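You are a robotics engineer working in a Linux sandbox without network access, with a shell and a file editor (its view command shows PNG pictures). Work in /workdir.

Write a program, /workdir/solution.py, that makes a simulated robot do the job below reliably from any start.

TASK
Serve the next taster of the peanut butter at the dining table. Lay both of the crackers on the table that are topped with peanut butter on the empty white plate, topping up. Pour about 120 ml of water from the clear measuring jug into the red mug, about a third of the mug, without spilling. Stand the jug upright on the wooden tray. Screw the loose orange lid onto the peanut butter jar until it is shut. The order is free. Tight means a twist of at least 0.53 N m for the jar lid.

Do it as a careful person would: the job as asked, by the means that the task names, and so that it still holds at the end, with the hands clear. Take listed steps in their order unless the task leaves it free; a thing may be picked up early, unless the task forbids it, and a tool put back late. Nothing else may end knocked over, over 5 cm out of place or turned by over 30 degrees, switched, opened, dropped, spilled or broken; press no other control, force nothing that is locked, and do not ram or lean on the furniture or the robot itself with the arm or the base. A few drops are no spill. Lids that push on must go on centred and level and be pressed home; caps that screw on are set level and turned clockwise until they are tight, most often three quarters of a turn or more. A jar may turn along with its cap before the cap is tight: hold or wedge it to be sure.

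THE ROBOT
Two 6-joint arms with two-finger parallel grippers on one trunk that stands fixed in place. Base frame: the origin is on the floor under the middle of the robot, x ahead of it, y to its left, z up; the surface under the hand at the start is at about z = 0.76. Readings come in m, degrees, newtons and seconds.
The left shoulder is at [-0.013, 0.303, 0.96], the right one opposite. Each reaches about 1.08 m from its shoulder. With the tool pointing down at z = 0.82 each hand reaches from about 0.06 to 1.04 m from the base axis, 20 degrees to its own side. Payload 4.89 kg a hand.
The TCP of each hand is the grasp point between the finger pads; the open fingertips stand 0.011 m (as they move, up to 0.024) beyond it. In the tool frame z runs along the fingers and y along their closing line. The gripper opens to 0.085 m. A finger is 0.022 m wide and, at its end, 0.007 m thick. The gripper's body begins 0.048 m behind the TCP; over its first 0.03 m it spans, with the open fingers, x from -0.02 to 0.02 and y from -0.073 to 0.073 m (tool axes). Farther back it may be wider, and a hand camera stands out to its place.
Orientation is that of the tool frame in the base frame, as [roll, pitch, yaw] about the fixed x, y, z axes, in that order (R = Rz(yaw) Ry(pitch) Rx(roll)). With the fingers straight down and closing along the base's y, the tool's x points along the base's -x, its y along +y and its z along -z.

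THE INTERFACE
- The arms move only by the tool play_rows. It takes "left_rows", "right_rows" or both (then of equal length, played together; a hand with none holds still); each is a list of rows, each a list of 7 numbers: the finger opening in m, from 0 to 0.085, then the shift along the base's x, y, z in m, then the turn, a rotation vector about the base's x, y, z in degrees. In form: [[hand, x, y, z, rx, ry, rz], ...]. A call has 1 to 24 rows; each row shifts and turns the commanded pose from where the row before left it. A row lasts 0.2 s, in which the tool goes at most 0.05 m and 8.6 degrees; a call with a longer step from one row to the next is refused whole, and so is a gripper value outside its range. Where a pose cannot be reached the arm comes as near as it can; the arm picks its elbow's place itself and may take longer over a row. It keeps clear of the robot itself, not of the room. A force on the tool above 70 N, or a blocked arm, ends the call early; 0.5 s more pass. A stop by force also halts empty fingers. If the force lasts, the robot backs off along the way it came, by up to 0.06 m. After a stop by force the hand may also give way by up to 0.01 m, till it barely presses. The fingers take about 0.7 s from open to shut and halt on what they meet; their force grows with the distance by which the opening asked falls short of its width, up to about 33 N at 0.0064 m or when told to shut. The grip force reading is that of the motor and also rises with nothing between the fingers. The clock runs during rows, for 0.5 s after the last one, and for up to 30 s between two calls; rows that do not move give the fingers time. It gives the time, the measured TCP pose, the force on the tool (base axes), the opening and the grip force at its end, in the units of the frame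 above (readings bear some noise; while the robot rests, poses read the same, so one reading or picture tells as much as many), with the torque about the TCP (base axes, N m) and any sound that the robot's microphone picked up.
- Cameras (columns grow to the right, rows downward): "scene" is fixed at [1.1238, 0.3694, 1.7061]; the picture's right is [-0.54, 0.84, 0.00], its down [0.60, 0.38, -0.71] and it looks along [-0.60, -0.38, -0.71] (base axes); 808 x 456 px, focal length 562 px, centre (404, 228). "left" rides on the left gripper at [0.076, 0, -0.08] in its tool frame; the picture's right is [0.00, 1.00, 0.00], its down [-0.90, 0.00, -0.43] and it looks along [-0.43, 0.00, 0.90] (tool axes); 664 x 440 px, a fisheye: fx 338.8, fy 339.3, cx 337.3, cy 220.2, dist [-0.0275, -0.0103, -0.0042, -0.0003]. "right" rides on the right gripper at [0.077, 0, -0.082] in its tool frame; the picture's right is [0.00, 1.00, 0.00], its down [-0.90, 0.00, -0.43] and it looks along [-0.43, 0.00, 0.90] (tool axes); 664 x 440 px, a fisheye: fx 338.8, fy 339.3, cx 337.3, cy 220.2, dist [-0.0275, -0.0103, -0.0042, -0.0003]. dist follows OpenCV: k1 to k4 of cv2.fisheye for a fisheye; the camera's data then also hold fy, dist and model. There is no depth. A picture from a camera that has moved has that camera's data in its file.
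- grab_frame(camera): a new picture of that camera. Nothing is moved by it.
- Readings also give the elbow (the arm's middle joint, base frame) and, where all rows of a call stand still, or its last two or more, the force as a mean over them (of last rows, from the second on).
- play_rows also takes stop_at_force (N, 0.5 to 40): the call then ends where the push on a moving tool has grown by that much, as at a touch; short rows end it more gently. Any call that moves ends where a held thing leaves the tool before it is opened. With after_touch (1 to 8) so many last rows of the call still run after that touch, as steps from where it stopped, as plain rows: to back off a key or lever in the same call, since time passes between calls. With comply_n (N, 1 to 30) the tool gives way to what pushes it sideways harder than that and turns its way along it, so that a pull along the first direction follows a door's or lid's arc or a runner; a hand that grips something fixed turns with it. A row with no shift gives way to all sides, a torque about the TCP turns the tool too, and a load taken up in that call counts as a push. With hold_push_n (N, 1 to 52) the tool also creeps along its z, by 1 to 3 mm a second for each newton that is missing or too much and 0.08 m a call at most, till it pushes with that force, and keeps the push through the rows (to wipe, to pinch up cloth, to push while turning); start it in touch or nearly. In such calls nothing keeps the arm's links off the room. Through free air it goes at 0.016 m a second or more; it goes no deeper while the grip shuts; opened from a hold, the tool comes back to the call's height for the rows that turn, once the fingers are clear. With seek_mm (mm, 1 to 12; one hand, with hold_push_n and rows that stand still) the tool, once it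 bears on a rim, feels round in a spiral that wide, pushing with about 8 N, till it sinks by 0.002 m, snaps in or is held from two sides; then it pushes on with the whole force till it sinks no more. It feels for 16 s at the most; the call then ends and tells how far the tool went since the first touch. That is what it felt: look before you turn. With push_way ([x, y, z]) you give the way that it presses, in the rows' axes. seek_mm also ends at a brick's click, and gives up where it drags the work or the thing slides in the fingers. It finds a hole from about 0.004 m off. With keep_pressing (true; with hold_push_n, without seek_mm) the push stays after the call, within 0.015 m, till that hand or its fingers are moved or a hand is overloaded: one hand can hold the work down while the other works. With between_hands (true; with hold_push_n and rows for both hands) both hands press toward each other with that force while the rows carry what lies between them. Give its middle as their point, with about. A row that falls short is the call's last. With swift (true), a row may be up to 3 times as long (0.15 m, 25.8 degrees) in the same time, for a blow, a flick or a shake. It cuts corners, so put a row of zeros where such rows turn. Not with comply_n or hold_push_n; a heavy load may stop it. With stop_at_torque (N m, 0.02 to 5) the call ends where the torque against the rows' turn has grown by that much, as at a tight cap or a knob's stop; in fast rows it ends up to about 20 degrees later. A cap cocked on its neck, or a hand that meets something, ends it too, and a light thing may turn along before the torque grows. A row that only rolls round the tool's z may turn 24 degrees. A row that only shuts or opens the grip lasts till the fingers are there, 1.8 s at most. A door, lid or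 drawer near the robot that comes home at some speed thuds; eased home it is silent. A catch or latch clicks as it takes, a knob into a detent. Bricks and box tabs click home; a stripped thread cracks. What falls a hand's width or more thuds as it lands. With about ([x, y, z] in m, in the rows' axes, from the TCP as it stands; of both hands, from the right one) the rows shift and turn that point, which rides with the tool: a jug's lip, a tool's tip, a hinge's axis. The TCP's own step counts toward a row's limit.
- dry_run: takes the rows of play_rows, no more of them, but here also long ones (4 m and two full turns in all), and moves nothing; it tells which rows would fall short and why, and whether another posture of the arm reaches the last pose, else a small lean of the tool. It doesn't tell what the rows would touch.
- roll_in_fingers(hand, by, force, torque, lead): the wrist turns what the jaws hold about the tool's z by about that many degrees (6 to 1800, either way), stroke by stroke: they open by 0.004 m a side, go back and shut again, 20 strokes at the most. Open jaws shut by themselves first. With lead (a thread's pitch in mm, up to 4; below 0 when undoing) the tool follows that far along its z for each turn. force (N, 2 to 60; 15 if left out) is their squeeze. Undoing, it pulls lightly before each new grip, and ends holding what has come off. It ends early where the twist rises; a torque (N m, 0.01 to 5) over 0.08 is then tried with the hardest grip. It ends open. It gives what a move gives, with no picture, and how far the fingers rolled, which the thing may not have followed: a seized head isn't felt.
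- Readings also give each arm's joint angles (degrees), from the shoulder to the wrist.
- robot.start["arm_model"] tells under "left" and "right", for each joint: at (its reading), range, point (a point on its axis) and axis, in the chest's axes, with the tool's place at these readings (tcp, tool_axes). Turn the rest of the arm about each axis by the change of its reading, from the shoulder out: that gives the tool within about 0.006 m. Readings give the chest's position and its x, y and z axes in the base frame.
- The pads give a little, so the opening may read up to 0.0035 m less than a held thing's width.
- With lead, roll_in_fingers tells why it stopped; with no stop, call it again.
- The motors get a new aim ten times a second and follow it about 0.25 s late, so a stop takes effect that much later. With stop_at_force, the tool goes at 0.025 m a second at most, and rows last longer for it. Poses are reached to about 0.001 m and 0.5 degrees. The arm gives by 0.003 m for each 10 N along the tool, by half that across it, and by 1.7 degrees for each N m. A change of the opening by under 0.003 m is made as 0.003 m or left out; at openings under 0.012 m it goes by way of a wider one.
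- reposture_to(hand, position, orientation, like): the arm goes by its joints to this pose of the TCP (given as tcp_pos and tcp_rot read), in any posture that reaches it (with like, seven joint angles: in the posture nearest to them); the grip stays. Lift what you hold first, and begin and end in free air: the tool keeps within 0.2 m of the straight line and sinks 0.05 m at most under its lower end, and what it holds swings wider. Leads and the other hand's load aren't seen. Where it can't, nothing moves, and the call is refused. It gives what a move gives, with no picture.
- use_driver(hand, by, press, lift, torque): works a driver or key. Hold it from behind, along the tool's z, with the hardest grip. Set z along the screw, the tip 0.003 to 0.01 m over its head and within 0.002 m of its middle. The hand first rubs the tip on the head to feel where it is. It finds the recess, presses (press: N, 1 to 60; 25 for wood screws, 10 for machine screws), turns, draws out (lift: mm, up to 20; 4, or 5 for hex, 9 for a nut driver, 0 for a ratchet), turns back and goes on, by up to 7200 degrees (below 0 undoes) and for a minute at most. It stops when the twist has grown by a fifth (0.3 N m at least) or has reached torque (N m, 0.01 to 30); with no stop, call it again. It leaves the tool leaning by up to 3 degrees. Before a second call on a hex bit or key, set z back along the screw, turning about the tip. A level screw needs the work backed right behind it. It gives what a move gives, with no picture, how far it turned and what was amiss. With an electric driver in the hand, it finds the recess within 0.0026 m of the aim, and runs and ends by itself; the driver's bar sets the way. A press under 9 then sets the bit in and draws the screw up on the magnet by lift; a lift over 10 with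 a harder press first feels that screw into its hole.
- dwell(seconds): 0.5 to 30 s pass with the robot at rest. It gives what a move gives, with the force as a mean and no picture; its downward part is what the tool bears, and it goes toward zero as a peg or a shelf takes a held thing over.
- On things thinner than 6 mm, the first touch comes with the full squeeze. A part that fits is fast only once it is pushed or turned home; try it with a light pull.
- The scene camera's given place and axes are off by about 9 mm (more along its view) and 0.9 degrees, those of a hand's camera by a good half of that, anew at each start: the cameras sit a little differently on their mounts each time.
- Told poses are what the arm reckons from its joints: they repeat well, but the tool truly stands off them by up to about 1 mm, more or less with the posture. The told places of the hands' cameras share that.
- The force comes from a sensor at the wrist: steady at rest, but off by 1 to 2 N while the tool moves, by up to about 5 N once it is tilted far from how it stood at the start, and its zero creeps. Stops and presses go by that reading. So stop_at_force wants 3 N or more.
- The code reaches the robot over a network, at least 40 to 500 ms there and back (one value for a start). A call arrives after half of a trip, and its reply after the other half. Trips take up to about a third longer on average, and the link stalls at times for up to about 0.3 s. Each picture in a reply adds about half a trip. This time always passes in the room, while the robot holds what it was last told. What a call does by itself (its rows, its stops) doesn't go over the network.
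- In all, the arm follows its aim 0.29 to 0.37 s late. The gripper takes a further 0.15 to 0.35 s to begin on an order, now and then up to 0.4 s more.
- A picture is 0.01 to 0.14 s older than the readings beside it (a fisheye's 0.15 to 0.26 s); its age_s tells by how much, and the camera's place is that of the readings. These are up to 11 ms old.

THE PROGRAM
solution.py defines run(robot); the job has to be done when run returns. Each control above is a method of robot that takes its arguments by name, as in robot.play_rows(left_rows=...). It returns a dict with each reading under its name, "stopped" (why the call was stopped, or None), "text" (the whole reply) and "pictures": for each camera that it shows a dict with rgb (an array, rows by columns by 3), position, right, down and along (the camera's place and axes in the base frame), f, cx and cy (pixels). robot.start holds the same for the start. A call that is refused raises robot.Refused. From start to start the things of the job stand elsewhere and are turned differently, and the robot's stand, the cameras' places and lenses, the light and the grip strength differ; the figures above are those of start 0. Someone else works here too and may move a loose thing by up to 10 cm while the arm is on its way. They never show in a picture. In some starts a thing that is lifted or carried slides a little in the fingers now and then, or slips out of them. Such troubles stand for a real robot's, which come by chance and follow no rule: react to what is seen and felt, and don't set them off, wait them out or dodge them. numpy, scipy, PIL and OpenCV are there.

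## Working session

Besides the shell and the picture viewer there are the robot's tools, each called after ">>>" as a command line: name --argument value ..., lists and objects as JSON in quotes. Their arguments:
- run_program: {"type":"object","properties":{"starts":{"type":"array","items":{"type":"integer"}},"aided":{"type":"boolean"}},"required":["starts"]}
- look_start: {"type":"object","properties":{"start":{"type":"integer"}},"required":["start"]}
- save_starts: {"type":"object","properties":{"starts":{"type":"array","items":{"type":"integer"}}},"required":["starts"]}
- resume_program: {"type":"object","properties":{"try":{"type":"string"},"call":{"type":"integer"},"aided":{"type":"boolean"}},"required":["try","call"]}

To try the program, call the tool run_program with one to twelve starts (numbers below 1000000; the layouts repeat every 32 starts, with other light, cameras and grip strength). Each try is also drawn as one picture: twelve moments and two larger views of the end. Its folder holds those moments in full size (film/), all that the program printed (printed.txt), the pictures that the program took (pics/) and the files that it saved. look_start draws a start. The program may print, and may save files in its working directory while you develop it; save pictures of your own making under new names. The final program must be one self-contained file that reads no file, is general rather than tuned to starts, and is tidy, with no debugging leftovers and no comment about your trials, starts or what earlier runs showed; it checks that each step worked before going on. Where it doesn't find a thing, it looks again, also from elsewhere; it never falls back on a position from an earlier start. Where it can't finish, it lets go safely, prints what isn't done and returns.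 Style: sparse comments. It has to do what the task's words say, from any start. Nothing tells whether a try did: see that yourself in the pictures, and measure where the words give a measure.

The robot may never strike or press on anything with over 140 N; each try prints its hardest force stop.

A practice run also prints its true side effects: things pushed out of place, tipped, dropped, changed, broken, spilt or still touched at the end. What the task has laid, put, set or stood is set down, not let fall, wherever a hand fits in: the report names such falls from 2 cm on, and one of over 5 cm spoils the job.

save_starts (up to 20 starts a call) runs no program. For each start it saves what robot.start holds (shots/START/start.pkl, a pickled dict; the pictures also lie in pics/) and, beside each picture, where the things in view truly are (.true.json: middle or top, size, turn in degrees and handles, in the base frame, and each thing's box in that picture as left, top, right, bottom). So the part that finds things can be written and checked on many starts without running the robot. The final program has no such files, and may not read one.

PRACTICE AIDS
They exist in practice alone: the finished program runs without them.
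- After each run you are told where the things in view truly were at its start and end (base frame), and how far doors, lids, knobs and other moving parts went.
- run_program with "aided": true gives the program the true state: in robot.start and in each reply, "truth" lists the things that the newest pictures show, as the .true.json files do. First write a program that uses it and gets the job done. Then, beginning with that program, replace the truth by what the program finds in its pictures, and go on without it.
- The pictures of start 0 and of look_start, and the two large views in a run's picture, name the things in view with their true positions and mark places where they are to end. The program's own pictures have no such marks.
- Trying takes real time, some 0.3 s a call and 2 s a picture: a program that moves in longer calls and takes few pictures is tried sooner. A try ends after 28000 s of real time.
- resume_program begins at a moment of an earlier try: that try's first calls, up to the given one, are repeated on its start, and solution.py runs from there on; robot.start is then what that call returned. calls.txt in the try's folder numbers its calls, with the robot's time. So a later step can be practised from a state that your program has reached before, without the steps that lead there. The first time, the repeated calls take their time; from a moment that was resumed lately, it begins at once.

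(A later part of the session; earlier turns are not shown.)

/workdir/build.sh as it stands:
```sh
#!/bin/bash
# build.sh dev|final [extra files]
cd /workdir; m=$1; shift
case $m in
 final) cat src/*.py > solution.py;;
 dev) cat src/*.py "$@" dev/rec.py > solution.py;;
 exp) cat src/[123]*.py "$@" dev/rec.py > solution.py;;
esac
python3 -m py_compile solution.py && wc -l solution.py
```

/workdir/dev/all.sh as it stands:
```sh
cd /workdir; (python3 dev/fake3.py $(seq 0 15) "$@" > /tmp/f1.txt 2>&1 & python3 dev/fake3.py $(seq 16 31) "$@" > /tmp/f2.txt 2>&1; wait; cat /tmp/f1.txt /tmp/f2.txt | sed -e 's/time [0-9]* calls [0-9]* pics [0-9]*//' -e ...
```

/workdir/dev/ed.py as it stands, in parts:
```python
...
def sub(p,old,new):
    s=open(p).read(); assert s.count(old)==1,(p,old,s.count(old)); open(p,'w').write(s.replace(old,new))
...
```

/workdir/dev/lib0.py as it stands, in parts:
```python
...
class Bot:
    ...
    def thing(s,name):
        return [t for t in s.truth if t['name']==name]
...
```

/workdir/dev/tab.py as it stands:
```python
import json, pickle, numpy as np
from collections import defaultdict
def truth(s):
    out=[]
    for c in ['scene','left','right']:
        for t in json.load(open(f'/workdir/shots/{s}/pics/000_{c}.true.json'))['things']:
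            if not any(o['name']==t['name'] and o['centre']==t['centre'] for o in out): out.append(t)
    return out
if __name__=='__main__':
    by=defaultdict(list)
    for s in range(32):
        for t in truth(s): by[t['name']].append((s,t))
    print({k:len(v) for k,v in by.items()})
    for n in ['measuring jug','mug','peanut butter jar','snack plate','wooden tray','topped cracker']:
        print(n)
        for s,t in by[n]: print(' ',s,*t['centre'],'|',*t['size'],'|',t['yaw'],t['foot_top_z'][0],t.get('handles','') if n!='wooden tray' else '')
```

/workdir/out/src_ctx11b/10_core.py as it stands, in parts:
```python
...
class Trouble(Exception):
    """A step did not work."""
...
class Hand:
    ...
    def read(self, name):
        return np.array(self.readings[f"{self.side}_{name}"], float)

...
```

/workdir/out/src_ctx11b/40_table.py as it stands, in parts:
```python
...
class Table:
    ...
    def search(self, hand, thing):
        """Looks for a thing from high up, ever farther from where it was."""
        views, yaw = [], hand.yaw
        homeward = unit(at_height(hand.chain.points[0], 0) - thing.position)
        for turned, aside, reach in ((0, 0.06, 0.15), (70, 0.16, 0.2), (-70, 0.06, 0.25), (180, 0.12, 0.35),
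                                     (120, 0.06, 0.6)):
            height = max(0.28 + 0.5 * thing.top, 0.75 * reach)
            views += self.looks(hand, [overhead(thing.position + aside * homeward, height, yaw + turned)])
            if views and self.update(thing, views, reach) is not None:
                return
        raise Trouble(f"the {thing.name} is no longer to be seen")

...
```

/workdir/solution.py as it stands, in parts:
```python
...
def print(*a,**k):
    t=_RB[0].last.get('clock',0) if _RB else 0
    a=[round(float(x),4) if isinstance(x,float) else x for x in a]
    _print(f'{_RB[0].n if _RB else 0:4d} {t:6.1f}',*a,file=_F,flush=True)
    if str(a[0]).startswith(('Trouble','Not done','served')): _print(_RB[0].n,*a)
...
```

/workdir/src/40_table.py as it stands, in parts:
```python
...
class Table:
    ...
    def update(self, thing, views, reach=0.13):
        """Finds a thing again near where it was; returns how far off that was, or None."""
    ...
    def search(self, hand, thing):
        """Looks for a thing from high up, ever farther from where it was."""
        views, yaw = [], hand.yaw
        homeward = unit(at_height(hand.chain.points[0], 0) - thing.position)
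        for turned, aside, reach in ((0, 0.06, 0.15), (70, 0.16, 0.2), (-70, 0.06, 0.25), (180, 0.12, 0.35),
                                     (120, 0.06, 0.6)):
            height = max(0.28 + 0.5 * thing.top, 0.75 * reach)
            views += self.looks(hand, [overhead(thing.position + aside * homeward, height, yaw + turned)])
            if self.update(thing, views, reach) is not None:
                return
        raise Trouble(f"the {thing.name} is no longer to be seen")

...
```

```bash
cd /workdir; python3 - <<'E'
exec(open('dev/ed.py').read())
sub(T,"            if self.update(thing, views, reach) is not None:\n                return\n        raise Trouble(f\"the {thing.name} is no longer","            if views and self.update(thing, views, reach) is not None:\n                return\n        raise Trouble(f\"the {thing.name} is no longer")
E
cat src/40_table.py
```

```text
# ---------------------------------------------------------------- handling

# Lookouts and resting places of the hands: x, y, height over the table, yaw of the camera.
SURVEY = {
    "right": [(0.76, -0.36, 0.42, 180), (0.55, -0.42, 0.42, 180), (0.6, -0.35, 0.28, 270), (0.36, -0.22, 0.4, 180),
              (0.68, -0.1, 0.34, 150), (0.6, -0.22, 0.2, 70)],
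    "left": [(0.38, 0.4, 0.42, 180), (0.56, 0.3, 0.36, 90), (0.56, 0.05, 0.2, 20), (0.36, 0.05, 0.4, 180),
             (0.4, -0.12, 0.3, 265), (0.62, -0.02, 0.32, 190)],
}
REST = {"right": (0.62, -0.42, 0.44, 180), "left": (0.42, 0.42, 0.46, 180)}
CLOTH = {"right": (0.3, 0.92, -0.58, 0.15), "left": (0.22, 0.85, -0.4, 0.35)}
WANTED = {Cruet: 1, Jug: 1, Mug: 1, Tray: 1, Jar: 1, Lid: 1, Plate: 1, Cracker: 2}
BARE = (0.3, 0.56, -0.43, 0.2)      # only things of the job stand here
STAND = [(-4.83, 0.0, 5.0, TABLE + 0.04), (0.0, 0.0, 0.08, 2.0)]     # the robot's platform and mast


def lookout(entry):
    return overhead(entry[:2], *entry[2:])


def highest(ratings):
    return max((rating for rating in ratings if rating is not None), default=None)


def best(options, rate, what):
    """The option that rates highest; a rating of None rules it out."""
    rated = [(rating, option) for option in options if (rating := rate(option)) is not None]
    if not rated:
        raise OutOfReach(f"there is no way to {what}")
    return max(rated, key=lambda pair: pair[0])[1]


class Table:
    """What is known about the table, and the ways to look at, take and set down its things."""

    def __init__(self, robot):
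        readings = dict(robot.start)
        self.left, self.right = Hand(robot, "left", readings), Hand(robot, "right", readings)
        self.things = []

    def other(self, hand):
        return self.left if hand is self.right else self.right

    def posts(self, skip):
        return STAND + [post for thing in self.things if thing not in skip for post in thing.posts]

    def room(self, thing, place):
        """The gap that a thing would leave round itself at a place."""
        return clearance([(*at_height(place, 0), thing.radius)], self.posts([thing]))

    # Moving

    def gap(self, hand, angles, opening=None, load=(), skip=()):
        """How near the hand comes to anything at these joint angles, and the wrist to what lies flat on the table."""
        posts = self.posts([*skip, self.left.load, self.right.load])
        balls = np.vstack([hand.chain.balls(q, opening or hand.opening, load) for q in angles])
        wrist = (balls[:, 2] - balls[:, 3])[balls[:, 3] >= WRIST].min() - TABLE - 0.015
        return min(clearance(balls, posts), separation(balls, self.other(hand).balls), wrist)

    def comfort(self, hand, way, near, **about):
        """Rates the close poses `near`, reached by `way`, by room and ease; None rules them out."""
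        lead = hand.plan([*way, near[0]])
        angles = lead and hand.chain.trace(near, lead[-1])
        if not angles or (gap := self.gap(hand, angles, **about)) < -0.004:
            return None
        margin = min(hand.chain.margin(q) for q in angles)
        return 1000 * min(gap, 0.03) + 0.4 * min(margin, 25) - 0.02 * np.abs(angles[0] - hand.joints).max()

    def way(self, hand, goal):
        """The gap left on the way up, across and down to a pose, and that way. A load stays as low as is safe."""
        start, other = hand.pose, self.other(hand).balls
        lowest, room = (hand.grasp.position[2] + hand.load.lift, hand.load.slack) if hand.load else (0.12, 0.01)
        outward = heading(azimuth_of((start.position + goal.position) / 2 - hand.chain.points[0]))
        choice = -1.0, []
        for bow, height in product((0, 0.12), np.arange(lowest, 0.45, 0.01)):
            up, over = (pose.raised(max(height - pose.height, 0)) for pose in (start, goal))
            bend = [Pose((up.position + over.position) / 2 + bow * outward, up.rotation)] if bow else []
            rise = hand.plan([up])
            across = rise and hand.plan([*bend, over], rise[-1])
            descent = across and hand.plan([goal], across[-1])
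            if descent:
                ends = np.vstack([hand.chain.balls(q, hand.opening, hand.burden) for q in rise[1:] + descent])
                gap = min(self.gap(hand, across, load=hand.burden), separation(ends, other))
                if gap > choice[0] + 0.001:
                    rises, sinks = int(up.height > start.height + 0.003), int(over.height > goal.height + 0.003)
                    choice = gap, [up] * rises + bend + [over] * sinks
                if gap > room:
                    break
        return choice

    def go(self, hand, goal, still=1):
        """Goes to a pose over whatever is in the way."""
        pace = hand.load.pace if hand.load else 1.0
        if apart(hand.pose.position, goal.position) > 0.02 or Line(hand.pose, goal).steps(1, 10) > 1:
            gap, way = self.way(hand, goal)
            if gap < -0.004:
                raise OutOfReach(f"the {hand.side} arm has no clear way to {np.round(goal.position, 2)}")
            for pose in way:
                hand.move(pose, pace, still=0)
        hand.move(goal, pace, still)

    def resting(self, hand):
        return Line(hand.pose, lookout(REST[hand.side])).steps(0.03, 10) < 1

    def rest(self, hand):
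        if not self.resting(hand):
            self.go(hand, lookout(REST[hand.side]), still=0)

    def employ(self, hand):
        """Gets the other arm out of this one's way."""
        self.rest(self.other(hand))
        return hand

    # Looking

    def looks(self, hand, poses):
        """Views from those of the poses that the hand can get to."""
        views = []
        for pose in poses:
            with suppress(OutOfReach):
                self.go(hand, pose, still=0)
                views.append(hand.look())
        return views

    def survey(self, hand, shift):
        self.employ(hand)
        views = self.looks(hand, map(lookout, np.add(SURVEY[hand.side], [shift, shift, 0, 500 * shift])))
        hand.mount = calibrate(views, CLOTH[hand.side])
        return views

    def known(self, kind):
        return [thing for thing in self.things if isinstance(thing, kind)]

    def explore(self):
        """Finds everything; what is missed is sought again from other lookouts."""
        for shift, doubt in ((0, 1), (0.04, 1), (-0.04, 0.8), (0.02, 0.6)):
            views = self.survey(self.right, shift) + self.survey(self.left, shift)
            for kind, count in WANTED.items():
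                if not self.known(kind) and len(found := kind.find(views, kind.zone, count, doubt=doubt)) == count:
                    self.things += found
            missing = [kind.name for kind in WANTED if not self.known(kind)]
            if not missing:
                return None
        return "not found: " + ", ".join(missing)

    def update(self, thing, views, reach=0.13):
        """Finds a thing again near where it was; returns how far off that was, or None."""
        twins = [twin.position for twin in self.things if twin is not thing and twin.name == thing.name]

        def belief(seen):
            return seen.rating - 1.5 * min(apart(seen.position, thing.position), 0.1)

        found = thing.find(views, around(thing.position, reach), 2, twins) + thing.again(views)
        seen = max(found, key=belief, default=None)
        if seen is None or (len(views) == 1 and belief(seen) < thing.sure):
            return None
        off = apart(seen.position, thing.position)
        vars(thing).update(vars(seen), yaw=seen.yaw if thing.period else thing.yaw)
        return off

    def search(self, hand, thing):
        """Looks for a thing from high up, ever farther from where it was."""
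        views, yaw = [], hand.yaw
        homeward = unit(at_height(hand.chain.points[0], 0) - thing.position)
        for turned, aside, reach in ((0, 0.06, 0.15), (70, 0.16, 0.2), (-70, 0.06, 0.25), (180, 0.12, 0.35),
                                     (120, 0.06, 0.6)):
            height = max(0.28 + 0.5 * thing.top, 0.75 * reach)
            views += self.looks(hand, [overhead(thing.position + aside * homeward, height, yaw + turned)])
            if views and self.update(thing, views, reach) is not None:
                return
        raise Trouble(f"the {thing.name} is no longer to be seen")

    def confirm(self, hand, thing):
        """Whether a thing is about where it was believed to be; if not, it is found anew."""
        off = self.update(thing, [hand.look()])
        if off is None:
            self.search(hand, thing)
        return off is not None and off < 0.012

    def settle(self, hand, thing, viewpoint):
        """Goes to viewpoint() until the thing is seen where it was expected, from there or from elsewhere."""
        for _ in range(4):
            expected = thing.position
            self.go(hand, viewpoint(), still=0)
            self.confirm(hand, thing)
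            if apart(thing.position, expected) < 0.012:
                return
        raise Trouble(f"the {thing.name} could not be pinned down")

    def gauge(self, hand, vessel):
        """Looks into a vessel from four sides; returns the millilitres in it, or None."""
        for _ in range(3):
            self.settle(hand, vessel, lambda: overhead(vessel.position, 0.225, 190))
            views = self.looks(hand, [overhead(vessel.position, 0.225, yaw) for yaw in (280, 190, 100, 10)])
            if vessel.outline.match(views[-1:], *vessel.pose) > vessel.sure:
                return vessel.fit(views).water(views)
        raise Trouble(f"the {vessel.name} could not be measured")

    def check_hold(self, hand, *others, leeway=0.0):
        """Corrects the grasp if the load slid by more than the leeway; the other hand's fresh view may help."""
        thing, tool, held = hand.load, hand.pose, hand.grasp.inverse
        views = [view.soft for view in (hand.look(steady=bool(others)), *others)]

        def slid(x):
            R = turn(x[2:].T)
            return Pose(np.stack([x[0], 0 * x[0], x[1]], -1) + R @ held.position, R @ held.rotation)

        def score(x):
            position, rotation = slid(x)
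            match = thing.held.match(views, tool.position + position @ tool.rotation.T, tool.rotation @ rotation)
            return match - 0.02 * np.linalg.norm(x.T / thing.play, axis=-1)

        seen = slid(summit(score, np.outer(thing.play, [-1, 1])))
        moved = thing.hull @ (seen.rotation - held.rotation).T + seen.position - held.position
        if np.linalg.norm(moved, axis=1).max() > leeway:
            hand.grasp = seen.inverse

    # Taking and setting down

    def choose_grasp(self, hand, thing, then=None):
        """The roomiest grasp; then(grasp, hover) rates what is to be done with it."""
        skip = [thing] + ([] if thing.on_cloth else self.known(Plate))

        def rate(grasp):
            tool = thing.pose @ grasp
            hover = tool.backed(thing.hover)
            here = self.comfort(hand, [], [hover, tool.backed(0.04), tool], opening=thing.opening, skip=skip)
            later = 0.0 if here is None or then is None else then(grasp, hover)
            if here is not None and later is not None:
                lean = np.linalg.norm(swing_and_yaw(grasp.rotation)[0])
                closing = tool.rotation[:, 1]
                return here + later - 0.3 * lean - 60 * abs(closing[2]) - 20 * abs(closing @ thing.missed)

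        return best(thing.grasps(), rate, f"take the {thing.name} with the {hand.side} hand")

    def reach_for(self, hand, thing, then=None):
        """Goes to the hover over a thing; returns the grasp."""
        self.employ(hand)
        if not thing.rating:
            self.search(hand, thing)
        if thing.on_cloth:
            self.settle(hand, thing, lambda: (thing.pose @ self.choose_grasp(hand, thing, then)).backed(thing.hover))
        grasp = self.choose_grasp(hand, thing, then)
        self.go(hand, (thing.pose @ grasp).backed(thing.hover), still=0)
        return grasp

    def take(self, hand, thing, then=None):
        self.seize(hand, thing, self.reach_for(hand, thing, then))

    def seize(self, hand, thing, grasp):
        """From the hover: goes in, shuts the fingers and lifts."""
        pose, tool = thing.pose, thing.pose @ grasp
        hand.grip(thing.opening)
        unladen = hand.read("force")[2]
        thing.enter(hand, tool)
        thing.rating, thing.missed = 0.0, tool.rotation[:, 1]
        width = hand.grip(thing.nip or thing.squeeze)
        if abs(width - thing.span) > 0.004 or width < hand.opening + 0.001:
            raise Trouble(f"the {thing.name} is not squarely between the fingers")
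        hand.load, hand.grasp, thing.missed = thing, thing.hanging(grasp), Thing.missed
        hand.move((pose @ hand.grasp).raised(hand.pose.height - tool.height + thing.lift), pace=0.2)
        if thing.nip:
            hand.grip(thing.squeeze)
        if thing.weight:
            hand.wait()
            if unladen - hand.read("force")[2] < 0.4 * thing.weight or abs(hand.width - thing.span) > 0.003:
                hand.feel(thing.lift, 4)
                hand.release()
                raise Trouble(f"the {thing.name} slid in the fingers")

    def set_down(self, hand, pose, rim=0.0):
        """Lowers the load until it stands at about this pose, lets go and draws back."""
        thing, tool = hand.load, pose @ hand.grasp
        drop = max(thing.slack, rim) + 0.01
        self.go(hand, tool.raised(drop))
        if not hand.feel(drop + 0.025, thing.touch):
            raise Trouble(f"nothing was felt under the {thing.name}")
        early = hand.pose.height - tool.height
        if early > max(thing.slack, 0.01):
            hand.grasp = hand.grasp.raised(thing.slack / 2)
            hand.move(hand.pose.raised(0.03), pace=0.2)
            raise Trouble(f"the {thing.name} met something too soon")
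        thing.leave(hand, tool)

    def bypass(self, thing, goal):
        """The bends and end of a short way on which a thing passes over as little as can be."""
        (plate,), (cruet,) = self.known(Plate), self.known(Cruet)
        grid = Grid((0.32, 0.9, cruet.position[1] + 0.16, plate.position[1]), 0.04)
        stops = np.vstack([thing.position, goal, grid.points(0).reshape(-1, 3)])[:, :2]
        x, y = np.linspace(stops[:, None], stops, 20).T
        risk = 0.0
        for *place, radius, top in self.posts([thing]):
            risk = np.maximum(risk, (top - TABLE) * ramp(apart((x, y), place) - radius - thing.radius, 0.02, 0.005))
        cost = np.linalg.norm(stops[:, None] - stops, axis=-1) * (1 + 500 * risk.mean(-1)) + 0.04
        after, way = dijkstra(cost, indices=1, return_predecessors=True)[1], [0]
        while way[-1] != 1:
            way.append(after[way[-1]])
        return stops[way[1:]]

    def haul(self, hand, pose):
        """Takes a heavy load to a pose round the other things, and lets go if it slides down on the way."""
        thing = hand.load
        for place in self.bypass(thing, pose.position):
            goal = (Pose(at_height(place, 0), pose.rotation) @ hand.grasp).raised(thing.lift)
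            angles = hand.plan([goal])
            if not angles or self.gap(hand, angles, load=thing.balls(hand.grasp.raised(thing.slack))) < 0.002:
                with suppress(OutOfReach):
                    self.go(hand, goal)
                continue
            for _ in range(8):
                if not hand.move(goal, thing.pace, stop_at_force=0.65 * thing.weight):
                    break
                if hand.feel(0.008, thing.touch):
                    thing.leave(hand, hand.pose)
                    raise Trouble(f"the {thing.name} slid down in the fingers")
        self.set_down(hand, pose)

    def free_place(self, thing, near, rate):
        """A bare spot for a thing, about as near as can be."""
        def rating(place):
            room = self.room(thing, place)
            if room > 0.02 and (extra := rate(place)) is not None:
                return 1000 * min(room, 0.075) - 60 * apart(place, near) + extra

        places = sorted(Grid(BARE, 0.04).points(0).reshape(-1, 3), key=lambda place: apart(place, near))
        return best(places[:60], rating, f"set the {thing.name} down")

    def put_aside(self, hand, near):
        thing, hand.grasp = hand.load, hand.load.landing(hand.grasp)
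        yaws = thing.yaw + np.arange(0, 360, 30)

        def rate(place, yaw):
            tool = standing(place, yaw) @ hand.grasp
            rating = self.comfort(hand, [], [tool.raised(0.05), tool, tool.backed(thing.hover)])
            return rating and rating - 0.1 * abs(wrap(yaw - thing.yaw))

        place = self.free_place(thing, near, lambda place: 0 if any(rate(place, yaw) for yaw in yaws) else None)
        self.set_down(hand, standing(place, best(yaws, lambda yaw: rate(place, yaw), f"set the {thing.name} down")))

    def bring_to(self, hand, thing):
        """The other hand passes on what this one cannot take where it is."""
        try:
            self.choose_grasp(self.employ(hand), thing)
        except OutOfReach:
            self.take(self.other(hand), thing)
            self.put_aside(self.other(hand), (0.42, -0.1))

    def withdraw(self, hand):
        """Brings an empty hand away from whatever it is round."""
        narrow = hand.width < 0.04
        if hand.opening < 0.06:
            hand.release(0.02 if narrow else min(hand.width + 0.017, OPEN))
        hand.move(hand.pose.backed(0.06 if narrow else 0.03), pace=0.3, still=0)
        hand.move(hand.pose.raised(np.clip(0.2 - hand.pose.height, 0.01, 0.11)), pace=0.5, still=0)

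    def recover(self):
        """After a trouble: both hands come free, and what they carry is set down."""
        left, right = self.left, self.right
        loaded = [(hand, hand.load.position) for hand in (right, left) if hand.load]
        if not self.resting(left):
            if not left.load:
                self.withdraw(left)
            self.rest(left)
        if not right.load and not self.resting(right):
            self.withdraw(right)
        position, rotation = right.pose
        if rotation[2, 2] > 0:
            right.move(Pose(position, frame(heading(azimuth_of(rotation[:, 2]) + 20, -30), UP)), pace=0.6, still=0)
        for hand, place in loaded:
            self.put_aside(self.employ(hand), place)

    def finish(self):
        for hand in (self.right, self.left):
            if hand.load:
                hand.feel(hand.pose.height, hand.load.touch)
                hand.load.leave(hand, hand.pose)
            self.rest(hand)
```

```bash
cd /workdir; cat src/50_job.py
```

```text
# ---------------------------------------------------------------- the job

SERVING = 120       # millilitres
TIGHT = 0.78        # newton metres
THREAD = 150        # a lid that binds before this turn is cocked


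class Water:
    """The right hand pours while the left one's camera watches the level in the mug."""

    def __init__(self, table):
        self.table, self.hand, self.eye = table, table.right, table.left
        (self.jug,), (self.mug,), (self.tray,) = map(table.known, (Jug, Mug, Tray))
        self.served, self.stock = 0.0, None
        self.azimuth = self.grasp = None    # those for which the pouring way is clear
        self.onset = self.enough = None     # the tilts at which the water begins to run and a serving is out

    def do(self):
        if not self.hand.load and apart(self.jug.position, self.tray.position) > 0.1:
            self.take_jug()
        if self.hand.load:
            for _ in range(3):
                if self.served < SERVING - 12:
                    self.pour()
            self.stand_jug()
        if not self.jug.stands_in([self.hand.look(), self.eye.look(steady=True)], 0.03, Tray.floor):
            return "the jug was not seen upright on the tray"
        if abs(self.served - SERVING) > 20:
            return f"the mug holds about {self.served:.0f} ml"

    # Taking the jug

    def inspector(self):
        near = apart(self.jug.position, self.hand.chain.points[0]) < 0.3
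        return self.table.employ(self.eye if near else self.hand)

    def rate_take(self, pose, grasp):
        tool = pose @ grasp
        hover = tool.backed(Jug.hover)
        near = [hover.raised(0.05), hover, tool]
        here = self.table.comfort(self.hand, [], near, opening=Jug.opening, skip=[self.jug])
        if here is None or here < 14:
            return None
        held = Jug.hanging(grasp)
        pouring = highest(self.rate_pour(azimuth, held, [tool]) for azimuth in range(45, 211, 15))
        return pouring and self.can_stand(held, tool) and here + pouring

    def can_stand(self, grasp, tool):
        return any(self.rate_stance(stance, grasp, [tool]) for stance in self.stances()) or None

    def take_jug(self):
        table, hand, jug = self.table, self.hand, self.jug
        if self.stock is None:
            self.stock = table.gauge(self.inspector(), jug)
        if self.stock is None:
            raise Trouble("the water in the jug was not seen")
        self.onset, self.enough = Jug.tilt_for(self.stock - np.array([self.served, SERVING]))
        for _ in range(3):
            eye = self.inspector()
            table.settle(eye, jug, lambda: overhead(jug.position, 0.225, 150))
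            table.employ(hand)
            if any(self.rate_take(jug.pose, grasp) for grasp in jug.grasps()):
                break
            self.shift_jug()
        grasp = best(jug.grasps(), lambda grasp: self.rate_take(jug.pose, grasp), "take the jug by its handle")
        table.go(hand, (jug.pose @ grasp).backed(Jug.hover + 0.02), still=0)
        if not jug.stands_in([hand.look()], 0.012):
            raise Trouble("the jug is no longer where it was")
        table.seize(hand, jug, grasp)

    def plan_shift(self):
        """The hand, pinch and way for the least shift that brings the handle within reach."""
        table, jug = self.table, self.jug
        start, yaw = jug.position, jug.yaw

        def way(place, by, pinch):
            return lambda s: standing(start + s * (place - start), yaw + s * by) @ pinch

        def rate(option):
            hand, pinch, place, by, taking = option
            poses = [way(place, by, pinch)(s) for s in np.linspace(0, 1, 13)]
            rating = table.comfort(hand, [], poses, opening=0.07, load=jug.balls(pinch), skip=[jug])
            return rating and rating + taking - 0.1 * abs(by)

        places = sorted(Grid(BARE, 0.04).points(0).reshape(-1, 3), key=lambda place: apart(place, start))
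        for place in [start] + places[:40]:
            takings = {by: highest(self.rate_take(standing(place, yaw + by), grasp) for grasp in jug.grasps()) or 0
                       for by in range(-90, 91, 30)}
            for hand in (self.hand, self.eye):
                options = [(hand, pinch, place, by, taking) for by, taking in takings.items() if taking > 45
                           for pinch in jug.pinches()]
                if any(map(rate, options)):
                    _, pinch, _, by, _ = best(options, rate, "")
                    return hand, way(place, by, pinch), max(apart(place, start) / 0.012, abs(by) / 3.5, 1), pinch
        raise OutOfReach("there is no way to turn the jug's handle toward the hand")

    def shift_jug(self):
        """The pinch is a poor hold, so the jug stays just over the table."""
        table, jug = self.table, self.jug
        table.rest(self.hand)
        hand, way, steps, pinch = self.plan_shift()
        table.employ(hand).grip(0.07)
        table.go(hand, way(0).backed(0.08), still=0)
        if not jug.stands_in([hand.look()], 0.008):
            raise Trouble("the jug is no longer where it was")
        hand.approach(way(0))
        if abs(hand.grip(0) - 0.048) > 0.004:
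            raise Trouble("the jug is not squarely between the fingers")
        hand.move(way(0).raised(0.014), pace=0.2)
        hand.sweep(lambda s: way(s).raised(0.014), steps)
        hand.feel(0.03, 4.5)
        hand.release(0.07)
        hand.move(hand.pose.backed(0.08), pace=0.4, still=0)
        jug.stand(way(1) @ pinch.inverse)

    # Pouring

    def pouring(self, azimuth, tilt):
        """The jug's pose; as it tips, its lip comes forward and down over the middle of the mug."""
        away = max(1 - tilt / (self.onset - 4), 0)
        R = turn(azimuth * UP) @ turn([0, tilt, 0])
        height = max(0.125, 0.04 + (R @ (Jug.lip - [0.05, 0, 0]))[2]) + 0.02 * away
        lip = at_height(self.mug.position, height) - (0.005 + 0.08 * away) * heading(azimuth)
        return Pose(lip - R @ Jug.lip, R)

    def pour_way(self, azimuth, grasp):
        return [self.pouring(azimuth, tilt) @ grasp for tilt in np.linspace(0, self.enough + 6, 7)]

    def rate_pour(self, azimuth, grasp, way=()):
        poses = self.pour_way(azimuth, grasp)
        if abs(wrap(azimuth_of(poses[0].rotation[:, 2]) - 130)) > 80:
            return None     # the hand would be behind the mug
        rating = self.table.comfort(self.hand, way, poses, load=self.jug.balls(grasp), skip=[self.mug, self.jug])
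        return rating and rating - 0.05 * abs(azimuth - 100)

    def watch_pose(self):
        """From where the left hand sees into the mug past the stream."""
        table, hand, eye = self.table, self.hand, self.eye
        angles = hand.plan(self.pour_way(self.azimuth, self.grasp))
        swept = np.vstack([hand.chain.balls(q, hand.opening, hand.burden) for q in angles])

        def pose(side, spin):
            return overhead(self.mug.position + 0.125 * heading(side) - 0.076 * heading(side + spin), 0.19, side + spin)

        def rate(option):
            look = pose(*option)
            angles = eye.plan([look])
            if angles and (room := separation(eye.chain.balls(angles[-1], eye.opening), swept)) > 0.01:
                rating = table.comfort(eye, [], [look])
                return rating and (rating + 400 * min(room, 0.06) - 0.1 * abs(option[0] - self.azimuth)
                                   + 150 * min(look.position[0], 0.3) + 1000 * min(table.way(eye, look)[0], 0.01))

        return pose(*best(product(range(15, 211, 15), (-70, 70)), rate, "watch the mug"))

    def pour(self):
        table, hand, eye, mug = self.table, self.hand, self.eye, self.mug
        self.onset, self.grasp = Jug.tilt_for(self.stock - self.served), hand.grasp
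        for _ in range(3):
            table.settle(eye, mug, lambda: overhead((max(mug.position[0], 0.36), mug.position[1] + 0.13), 0.37, 120))
            self.azimuth = best(range(45, 211, 15), lambda azimuth: self.rate_pour(azimuth, self.grasp), "pour")
            table.go(hand, self.pouring(self.azimuth, 0) @ self.grasp, still=0)
            table.go(eye, self.watch_pose(), still=0)
            if table.confirm(eye, mug):
                break
        else:
            raise Trouble("the mug does not stay in its place")
        try:
            self.meter()
        finally:
            if hand.load:
                self.tip(self.onset - 9)
                hand.wait(1)
                self.tip(0)
        self.served = mug.water([eye.look()]) or self.served

    def meter(self):
        """Tips the jug on for as long as the stream would fall short of the serving."""
        hand, eye, mug = self.hand, self.eye, self.mug
        for tilt, leeway in ((10, 0.018), (self.onset - 14, 0.008), (self.onset - 5, 0.008)):
            self.tip(tilt)
            self.check_hold(view := eye.look(), leeway)
        if not mug.stands_in([view], 0.006):
            raise Trouble("the mug is no longer where it was")
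        tilt, history, sighted = self.onset, [], False
        self.tip(tilt)
        for _ in range(45):
            seen = mug.water([view := eye.look(steady=True)])
            if seen and seen < self.stock - Jug.keeps(tilt + 4):
                self.served, sighted = max(seen, self.served - 5), True
            history = history[-2:] + [(hand.readings["clock"], self.served)]
            flow = max(self.served - history[0][1], 0) / max(history[-1][0] - history[0][0], 1.0)
            if self.served + 0.5 * flow > SERVING - 1:
                return
            believed = self.tilt
            self.check_hold(view, 0.01)
            tilt += self.tilt - believed
            short = SERVING - self.served - 4 * flow
            if short > 0 and tilt < self.enough + 4 * sighted:
                tilt += np.clip(short / 110, 0.3, 0.8)
            self.tip(tilt)
        if not sighted:
            self.served = self.stock - Jug.keeps(tilt)

    def check_hold(self, view, leeway):
        hand = self.hand
        self.table.check_hold(hand, view, leeway=leeway)
        if hand.grasp is not self.grasp and self.rate_pour(self.azimuth, hand.grasp) is None:
            raise Trouble("the jug has slid too far in the fingers")
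        self.grasp = hand.grasp

    @property
    def tilt(self):
        axis = (self.hand.pose @ self.grasp.inverse).rotation[:, 2]
        return np.degrees(np.arctan2(axis @ heading(self.azimuth), axis[2]))

    def tip(self, tilt):
        """On the way to this tilt, the hand makes up for a slide of the jug."""
        hand, now = self.hand, self.tilt
        off = (self.pouring(self.azimuth, now) @ self.grasp).inverse @ hand.pose
        twist = turn_vector(off.rotation)

        def way(s):
            rest = Pose((1 - s) * off.position, turn((1 - s) * twist))
            return self.pouring(self.azimuth, now + s * (tilt - now)) @ self.grasp @ rest

        steps = max(abs(tilt - now) / 3, np.linalg.norm(twist) / 1.5, np.linalg.norm(off.position) / 0.003)
        hand.sweep(way, steps + 0.1)

    # Standing it on the tray

    def stances(self):
        tray = self.tray
        return [standing(tray.position + along * heading(tray.yaw) + 0.02 * heading(yaw), yaw, Tray.floor)
                for along in (0, -0.045, 0.045) for yaw in range(0, 360, 15)]

    def rate_stance(self, stance, grasp, way=()):
        tool = stance @ grasp
        rating = self.table.comfort(self.hand, way, [tool.raised(0.1), tool, tool.backed(Jug.hover)], skip=[self.tray])
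        return rating and (rating - 150 * apart(stance.position, self.tray.position)
                           - 0.03 * abs(wrap(azimuth_of(stance.rotation[:, 0]) - self.jug.yaw)))

    def choose_stance(self):
        hand = self.hand
        hand.grasp = Jug.landing(hand.grasp)
        return best(self.stances(), lambda stance: self.rate_stance(stance, hand.grasp), "stand the jug on the tray")

    def stand_jug(self):
        table, hand, eye, tray = self.table, self.hand, self.eye, self.tray
        for _ in range(3):
            table.settle(eye, tray, lambda: overhead((max(tray.position[0], 0.4), tray.position[1] + 0.06), 0.46, 90))
            stance = self.choose_stance()
            table.go(hand, (stance @ hand.grasp).raised(0.09), still=0)
            if tray.stands_in([view := eye.look()], 0.02):
                break
        else:
            raise Trouble("the tray does not stay in its place")
        table.check_hold(hand, view, leeway=0.008)
        table.set_down(hand, self.choose_stance(), rim=Tray.top)


class Crackers:
    """The right hand carries them low, yet so that the fingers miss the sticky topping of one that slips out."""

    def __init__(self, table):
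        self.table, self.hand = table, table.right
        self.crackers, (self.plate,) = table.known(Cracker), table.known(Plate)
        self.tries = dict.fromkeys(self.crackers, 0)

    def do(self):
        table, hand, plate = self.table, self.hand, self.plate
        table.employ(hand)
        for _ in range(5):
            table.settle(hand, plate, lambda: overhead(plate.position - [0.03, 0.05, 0], 0.2, 180))
            views = [hand.look(steady=True)]
            for cracker in self.crackers:
                if not cracker.rating or (self.laid(cracker) and table.update(cracker, views, 0.02) is None):
                    self.examine(cracker)
            waiting = [cracker for cracker in self.crackers if not self.laid(cracker)]
            if not waiting:
                return None
            self.lay(min(waiting, key=lambda one: (self.tries[one] // 5, apart(one.position, plate.position))))
        raise Trouble("a cracker does not stay on the plate")

    def twin(self, cracker):
        return self.crackers[cracker is self.crackers[0]]

    def laid(self, cracker):
        """Whether it lies wholly on the plate, its middle over the floor, and leaves room for the other."""
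        mine, other = (apart(one.position, self.plate.position) for one in (cracker, self.twin(cracker)))
        return mine < 0.06 and cracker.tilt < 16 and cracker.pose.height < 0.013 and (mine > 0.018 or other < 0.06)

    def examine(self, cracker):
        """Looks for a cracker that may lie anyhow, and from four sides at all that is like it."""
        table, hand = self.table, self.hand
        place, cracker.rating = cracker.position, 0.0
        for height, yaw, reach in ((0.2, 180, 0.1), (0.3, 250, 0.15), (0.36, 110, 0.25)):
            views = table.looks(hand, [overhead(place, height, yaw)])
            for seen in Cracker.find(views, around(place, reach), 2, [self.twin(cracker).position], 0.4):
                seen.study(table.looks(hand, [overhead(seen.position, 0.15, yaw) for yaw in (280, 190, 100, 10)]))
                if seen.rating > max(cracker.rating, 0.27):
                    vars(cracker).update(vars(seen))
                if cracker.rating > 0.4:
                    return
        if not cracker.rating:
            raise Trouble("a cracker is no longer to be seen")

    def choose_place(self, cracker, grasp):
        """Side by side, the first one farther from the second, with the fingers across the line between them."""
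        middle, twin = self.plate.position, self.twin(cracker)
        across = azimuth_of(middle - twin.position)
        if self.laid(twin):
            distance, sides = max(0.07 - apart(middle, twin.position), 0.02), [across]
        else:
            distance, sides = 0.035, across + np.arange(-60, 61, 20)
        held = azimuth_of(grasp.rotation[:, 0])
        options = [standing(middle + distance * heading(side), side + flip - held, Plate.floor)
                   for side in sides for flip in (0, 180)]

        def rate(pose):
            tool = pose @ grasp
            rating = self.table.comfort(self.hand, [], [tool.raised(0.05), tool, tool.backed(cracker.hover)],
                                        skip=[self.plate, twin])
            return rating and rating + 300 * (pose.position - middle) @ heading(across)

        return best(options, rate, "reach the plate")

    def lay(self, cracker):
        table, hand, plate = self.table, self.hand, self.plate
        self.tries[cracker] += 1
        table.take(hand, cracker)
        tool = self.choose_place(cracker, hand.grasp) @ hand.grasp
        table.go(hand, tool.raised(cracker.lift - Plate.floor), still=0)
        table.update(plate, [hand.look()])
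        table.set_down(hand, self.choose_place(cracker, hand.grasp))
        table.update(cracker, [hand.look()], 0.012)


class Closing:
    """The jar is brought to where one hand can hold it while the other screws the lid on."""

    def __init__(self, table):
        self.table, self.left, self.right = table, table.left, table.right
        (self.jar,), (self.lid,) = table.known(Jar), table.known(Lid)
        self.home, self.bench, self.turned, self.tight = None, None, 0.0, False

    def holding(self, place, azimuth=110):
        """The holder's poses: above the jar, behind it, and round it."""
        hold = Pose(at_height(place, 0.036) - 0.005 * heading(azimuth), frame(heading(azimuth, -18), UP))
        return hold.backed(0.05).raised(0.1), hold.backed(0.035), hold

    def bring_jar(self):
        table, hand, jar = self.table, self.right, self.jar
        if self.bench is not None:
            return
        grasp = table.reach_for(hand, jar)
        self.home = self.home or jar.pose
        table.seize(hand, jar, grasp)

        def rate(place):
            if hand.plan([standing(place, jar.yaw) @ hand.grasp]):
                return table.comfort(hand, [], self.holding(place), skip=[self.lid])

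        bench = table.free_place(jar, (0.42, -0.15), rate)
        table.haul(hand, standing(bench, jar.yaw))
        self.bench = bench

    def do(self):
        if self.tight:
            return
        self.bring_jar()
        if isinstance(self.jar, ShutJar):
            self.hold_jar()
        else:
            self.fetch_lid()
            self.hold_jar()
            self.seat_lid()
        self.screw()
        self.let_go()

    def fetch_lid(self):
        """Gets the lid into the left hand, top up."""
        table, lid = self.table, self.lid
        if not lid.rating:
            table.search(table.employ(self.left if lid.position[1] > 0 else self.right), lid)
        for _ in range(2):
            hand = self.left if lid.top_up else self.right
            try:
                table.bring_to(hand, lid)
                grasp = table.reach_for(hand, lid)
            except OutOfReach:
                self.bench = None       # the jar may stand in the way
                raise
            if lid.top_up == (hand is self.left):
                break
        table.seize(hand, lid, grasp)
        hand.grasp = Pose(grasp.position, downward(0))
        if hand is self.right:
            self.hand_over()

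    def hand_over(self):
        """The right hand holds the lid out top first and the left takes it from that side."""
        table, left, right, lid = self.table, self.left, self.right, self.lid

        def offering(place):
            return [Pose(at_height(place, 0.24), frame(heading(*way), UP)) for way in ((135, -30), (115, 20))]

        def rate(place):
            halfway, offer = offering(place)
            rating = table.comfort(right, [halfway], [offer, offer.backed(0.06)])
            return rating and rating - 60 * apart(place, (0.45, -0.15))

        halfway, offer = offering(best([(x, y) for x in (0.4, 0.45, 0.5) for y in (-0.15, -0.1, -0.05, 0)], rate,
                                       "hand the lid over"))
        table.go(right, Pose(halfway.position, right.pose.rotation), still=0)
        right.move(halfway, still=0)
        right.move(offer, pace=0.6)
        top = right.pose @ right.grasp.inverse
        inward = top.rotation[:, 2]
        closing = right.pose.rotation[:, 1]
        meet = Pose(top.position - 0.0005 * inward, frame(inward, -closing * np.sign(closing[0])))
        left.grip(OPEN)
        table.go(left, Pose(meet.backed(0.1).raised(0.1).position, frame(-UP, meet.rotation[:, 0])), still=0)
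        left.move(meet.backed(0.1), still=0)
        left.move(meet.backed(0.035), pace=0.5, still=0)
        left.approach(meet)
        if abs(left.grip(0) - lid.span) > 0.004:
            left.release()
            left.move(meet.backed(0.1))
            raise Trouble("the left hand missed the lid")
        right.release()
        lid.top_up, left.load, left.grasp = True, lid, Pose(0.0185 * UP, downward(0))
        right.move(right.pose.backed(0.06), pace=0.5, still=0)
        left.move(left.pose.backed(0.06), pace=0.5, still=0)

    def hold_jar(self):
        table, left, right, jar = self.table, self.left, self.right, self.jar
        table.go(left, overhead(jar.position + [0, 0.17, 0], 0.24, 155), still=0)
        right.grip(OPEN)
        above, behind, hold = self.holding(jar.position)
        right.move(above)
        if table.update(jar, [right.look()], 0.03) is None:
            self.bench = None
            raise Trouble("the jar is not where it was stood")
        above, behind, hold = self.holding(jar.position)
        right.move(behind, pace=0.5, still=0)
        right.approach(hold)
        if abs(right.grip(0) - jar.span) > 0.004:
            raise Trouble("the jar is not squarely between the fingers")

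    def seat_lid(self):
        table, left, jar = self.table, self.left, self.jar
        table.go(left, overhead(jar.position - 0.06 * heading(150), 0.2, 150))
        if table.update(jar, [left.look()], 0.015) is None:
            raise Trouble("the jar's neck was not seen")
        table.check_hold(left)
        seated = standing(jar.position, 150 - azimuth_of(left.grasp.rotation[:, 0]), 0.084) @ left.grasp
        left.move(seated.raised(0.03), pace=0.5, still=0)
        left.move(seated.raised(0.02), pace=0.2)
        if not left.feel(0.03, 4):
            raise Trouble("the lid did not meet the jar")
        if left.pose.height > seated.height + 0.005:
            left.feel(0.015, 5)
        if left.pose.height > seated.height + 0.005:
            left.play([[0] * 7] * 3, hold_push_n=8, seek_mm=6)
        if not -0.009 < left.pose.height - seated.height < 0.005:
            left.move(seated.raised(0.03), pace=0.3)
            raise Trouble("the lid does not sit on the neck")
        centre = (left.pose @ left.grasp.inverse).position
        left.release()
        shut = ShutJar(at_height(centre, 0))
        shut.yaw = jar.yaw
        table.things = [thing for thing in table.things if thing not in (jar, self.lid)] + [shut]
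        self.jar = shut

    def grip_lid(self, yaw):
        for _ in range(2):      # the arm gives way when it lets go, so the first move may miss
            self.left.move(overhead(self.jar.position, 0.1, yaw))
        if abs(self.left.grip(0) - Lid.span) > 0.004:
            raise Trouble("the lid is not squarely between the fingers")

    def stroke(self):
        """Turns the lid on, by small steps once it resists; returns whether it will go no farther."""
        left, before, twists = self.left, self.turned, [0.0] * 30
        self.grip_lid(150)
        left.wait()
        free, start = left.read("moment")[2], left.yaw
        resists = left.play([[0, 0, 0, 0, 0, 0, -3]] * 24, hold_push_n=6, stop_at_torque=0.25)
        while True:
            self.turned = before + wrap(start - left.yaw)
            if not resists or self.turned - before > 90:
                return False
            left.wait()
            twists.append(left.read("moment")[2] - free)
            pads_slip = np.mean(twists[-30:]) > 0.62
            if pads_slip or np.mean(twists[-3:]) > (TIGHT if self.turned > THREAD else 0.45):
                return True
            left.play([[0, 0, 0, 0, 0, 0, -np.clip(3 * (TIGHT - twists[-1]), 0.8, 2.5)]])

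    def turn_back(self):
        for _ in range(int(self.turned / 72 + 1.5)):
            self.grip_lid(80)
            self.left.play([[0, 0, 0, 0, 0, 0, 3]] * 24)
            self.left.release()
        self.turned = 0.0

    def screw(self):
        left = self.left
        if apart(left.pose.position, self.jar.position) > 0.02:
            left.grip(OPEN)
            self.table.go(left, overhead(self.jar.position, 0.14, 150))
            left.approach(overhead(self.jar.position, 0.1, 150))
        for _ in range(12):
            binds = self.stroke()
            self.tight = binds and self.turned > THREAD
            left.release()
            if self.tight:
                return
            if binds:
                self.turn_back()
        raise Trouble("the lid does not come tight")

    def let_go(self):
        left, right = self.left, self.right
        left.move(left.pose.raised(0.1), pace=0.5, still=0)
        self.table.rest(left)
        right.release()
        right.move(right.pose.backed(0.035), pace=0.3, still=0)
        right.move(right.pose.backed(0.015).raised(0.14), pace=0.6, still=0)

    def return_jar(self):
        table, hand, jar = self.table, self.right, self.jar
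        if self.home is None or apart(jar.position, self.home.position) < 0.015:
            return

        def then(grasp, hover):
            tool = self.home @ grasp
            return table.comfort(hand, [hover], [tool.raised(0.04), tool, tool.backed(jar.hover)], skip=[jar])

        table.take(hand, jar, then)
        table.haul(hand, self.home)
        table.confirm(hand, jar)


def attempt(table, what, step, tries=12):
    """Runs a step until it works, freeing the hands whatever goes wrong; the step returns what is left amiss."""
    for _ in range(tries):
        try:
            amiss = step()
            break
        except Exception as trouble:
            amiss = trouble
            print("Trouble:", trouble)
        try:
            table.recover()
        except Exception as trouble:
            print("Trouble:", trouble)
    if amiss:
        print(f"Not done: {what} ({amiss})")
    return not amiss


def run(robot):
    table = Table(robot)
    if attempt(table, "the whole job", table.explore, tries=3):
        water, closing, crackers = Water(table), Closing(table), Crackers(table)
        for what, step in (("pouring the water and standing the jug on the tray", water.do),
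                           ("screwing the lid on", closing.do),
                           ("laying the crackers on the plate", crackers.do),
                           ("putting the jar back", closing.return_jar)):
            attempt(table, what, step)
    attempt(table, "drawing the hands back", table.finish, tries=2)
```

```bash
cd /workdir; time bash dev/all.sh; echo; python3 dev/fake3.py 0 5 22 -s 2>&1 | tail -20; python3 dev/fake3.py 0 5 22 -m 2>&1 | tail -20; awk 'length>120' src/*.py | wc -l
```

```text
0:0.015/0.095 1:0.016/0.031 2:0.015/0.032 3:0.015/0.067 4:0.015/0.005 5:0.015/0.096 6:0.008/0.095 7:0.013/0.082 8:0.006/0.095 9:0.006/0.022 10:0.016/0.095 11:0.016/0.095 12:0.005/0.095 13:0.002/0.031 14:0.015/0.067 15:0.015/0.095 16:0.015/0.049 17:0.015/0.096 18:0.015/0.044 19:0.009/0.039 20:0.015/0.095 21:0.015/0.044 22:0.016/0.067 23:0.015/0.095 24:0.015/0.006 25:0.015/0.067 26:0.016/0.095 27:0.015/0.096 28:0.016/0.095 29:0.016/0.095 30:0.015/0.095 31:0.015/0.096 
Trouble: blocked
> slip jar right haul set_down go move
Trouble: the jar slipped out of the right hand
> slip lid right fetch_lid hand_over go move
Trouble: the lid slipped out of the right hand
> block right lay go move
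Trouble: blocked
> 0 time 719 calls 349 pics 87 cpu 18 jar 0.0 0 E-r148 w135 >121 pour 165 124 gap 0.015 take_jug arms 0.095 right ['pour', 'meter', 'tip']
> block left pour go move
Trouble: blocked
> block right bring_jar seize move
Trouble: blocked
> block right fetch_lid seize move
Trouble: blocked
> block right fetch_lid hand_over move
Trouble: blocked
> 5 time 682 calls 335 pics 74 cpu 20 jar 0.0 0 E-r-169 w165 >91 E+r-90 w75 >149 pour 105 124 gap 0.015 take_jug arms 0.082 right ['pour', 'meter', 'tip']
> slip jar right haul set_down
Trouble: the jar slipped out of the right hand
> 22 time 546 calls 264 pics 65 cpu 12 jar 0.0 0 E-r146 w165 >121 pour -165 124 gap 0.016 take_jug arms 0.067 right ['pour', 'meter', 'tip']
moved tray [0.396 0.392 0.76 ]
> 0 time 572 calls 268 pics 66 cpu 14 jar 0.0 0 E-r148 w135 >106 pour 165 124 gap 0.015 take_jug arms 0.095 right ['pour', 'meter', 'tip']
moved jug [ 0.326 -0.241  0.76 ]
> 5 time 550 calls 263 pics 65 cpu 11 jar 0.0 0 E-r-169 w150 >106 pour 165 124 gap 0.015 take_jug arms 0.096 right ['pour', 'meter', 'tip']
moved tray [0.436 0.469 0.76 ]
> 22 time 549 calls 264 pics 66 cpu 9 jar 0.0 0 E-r146 w165 >106 pour -165 124 gap 0.016 take_jug arms 0.067 right ['pour', 'meter', 'tip']
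0
real	3m41.464s
user	7m2.684s
sys	0m3.760s
```

```bash
cd /workdir; ./build.sh final; mkdir -p out/src_ctx13; cp src/*.py out/src_ctx13/; md5sum solution.py; grep -n "truth\|open(\|pickle\|imwrite" solution.py; python3 -c "print([(n,n%32) for n in range(84131,84131+1313*12,1313)])"
```

```text
1974 solution.py
816b3469638b3c78bf7bed74ae7b4221  solution.py
[(84131, 3), (85444, 4), (86757, 5), (88070, 6), (89383, 7), (90696, 8), (92009, 9), (93322, 10), (94635, 11), (95948, 12), (97261, 13), (98574, 14)]
```

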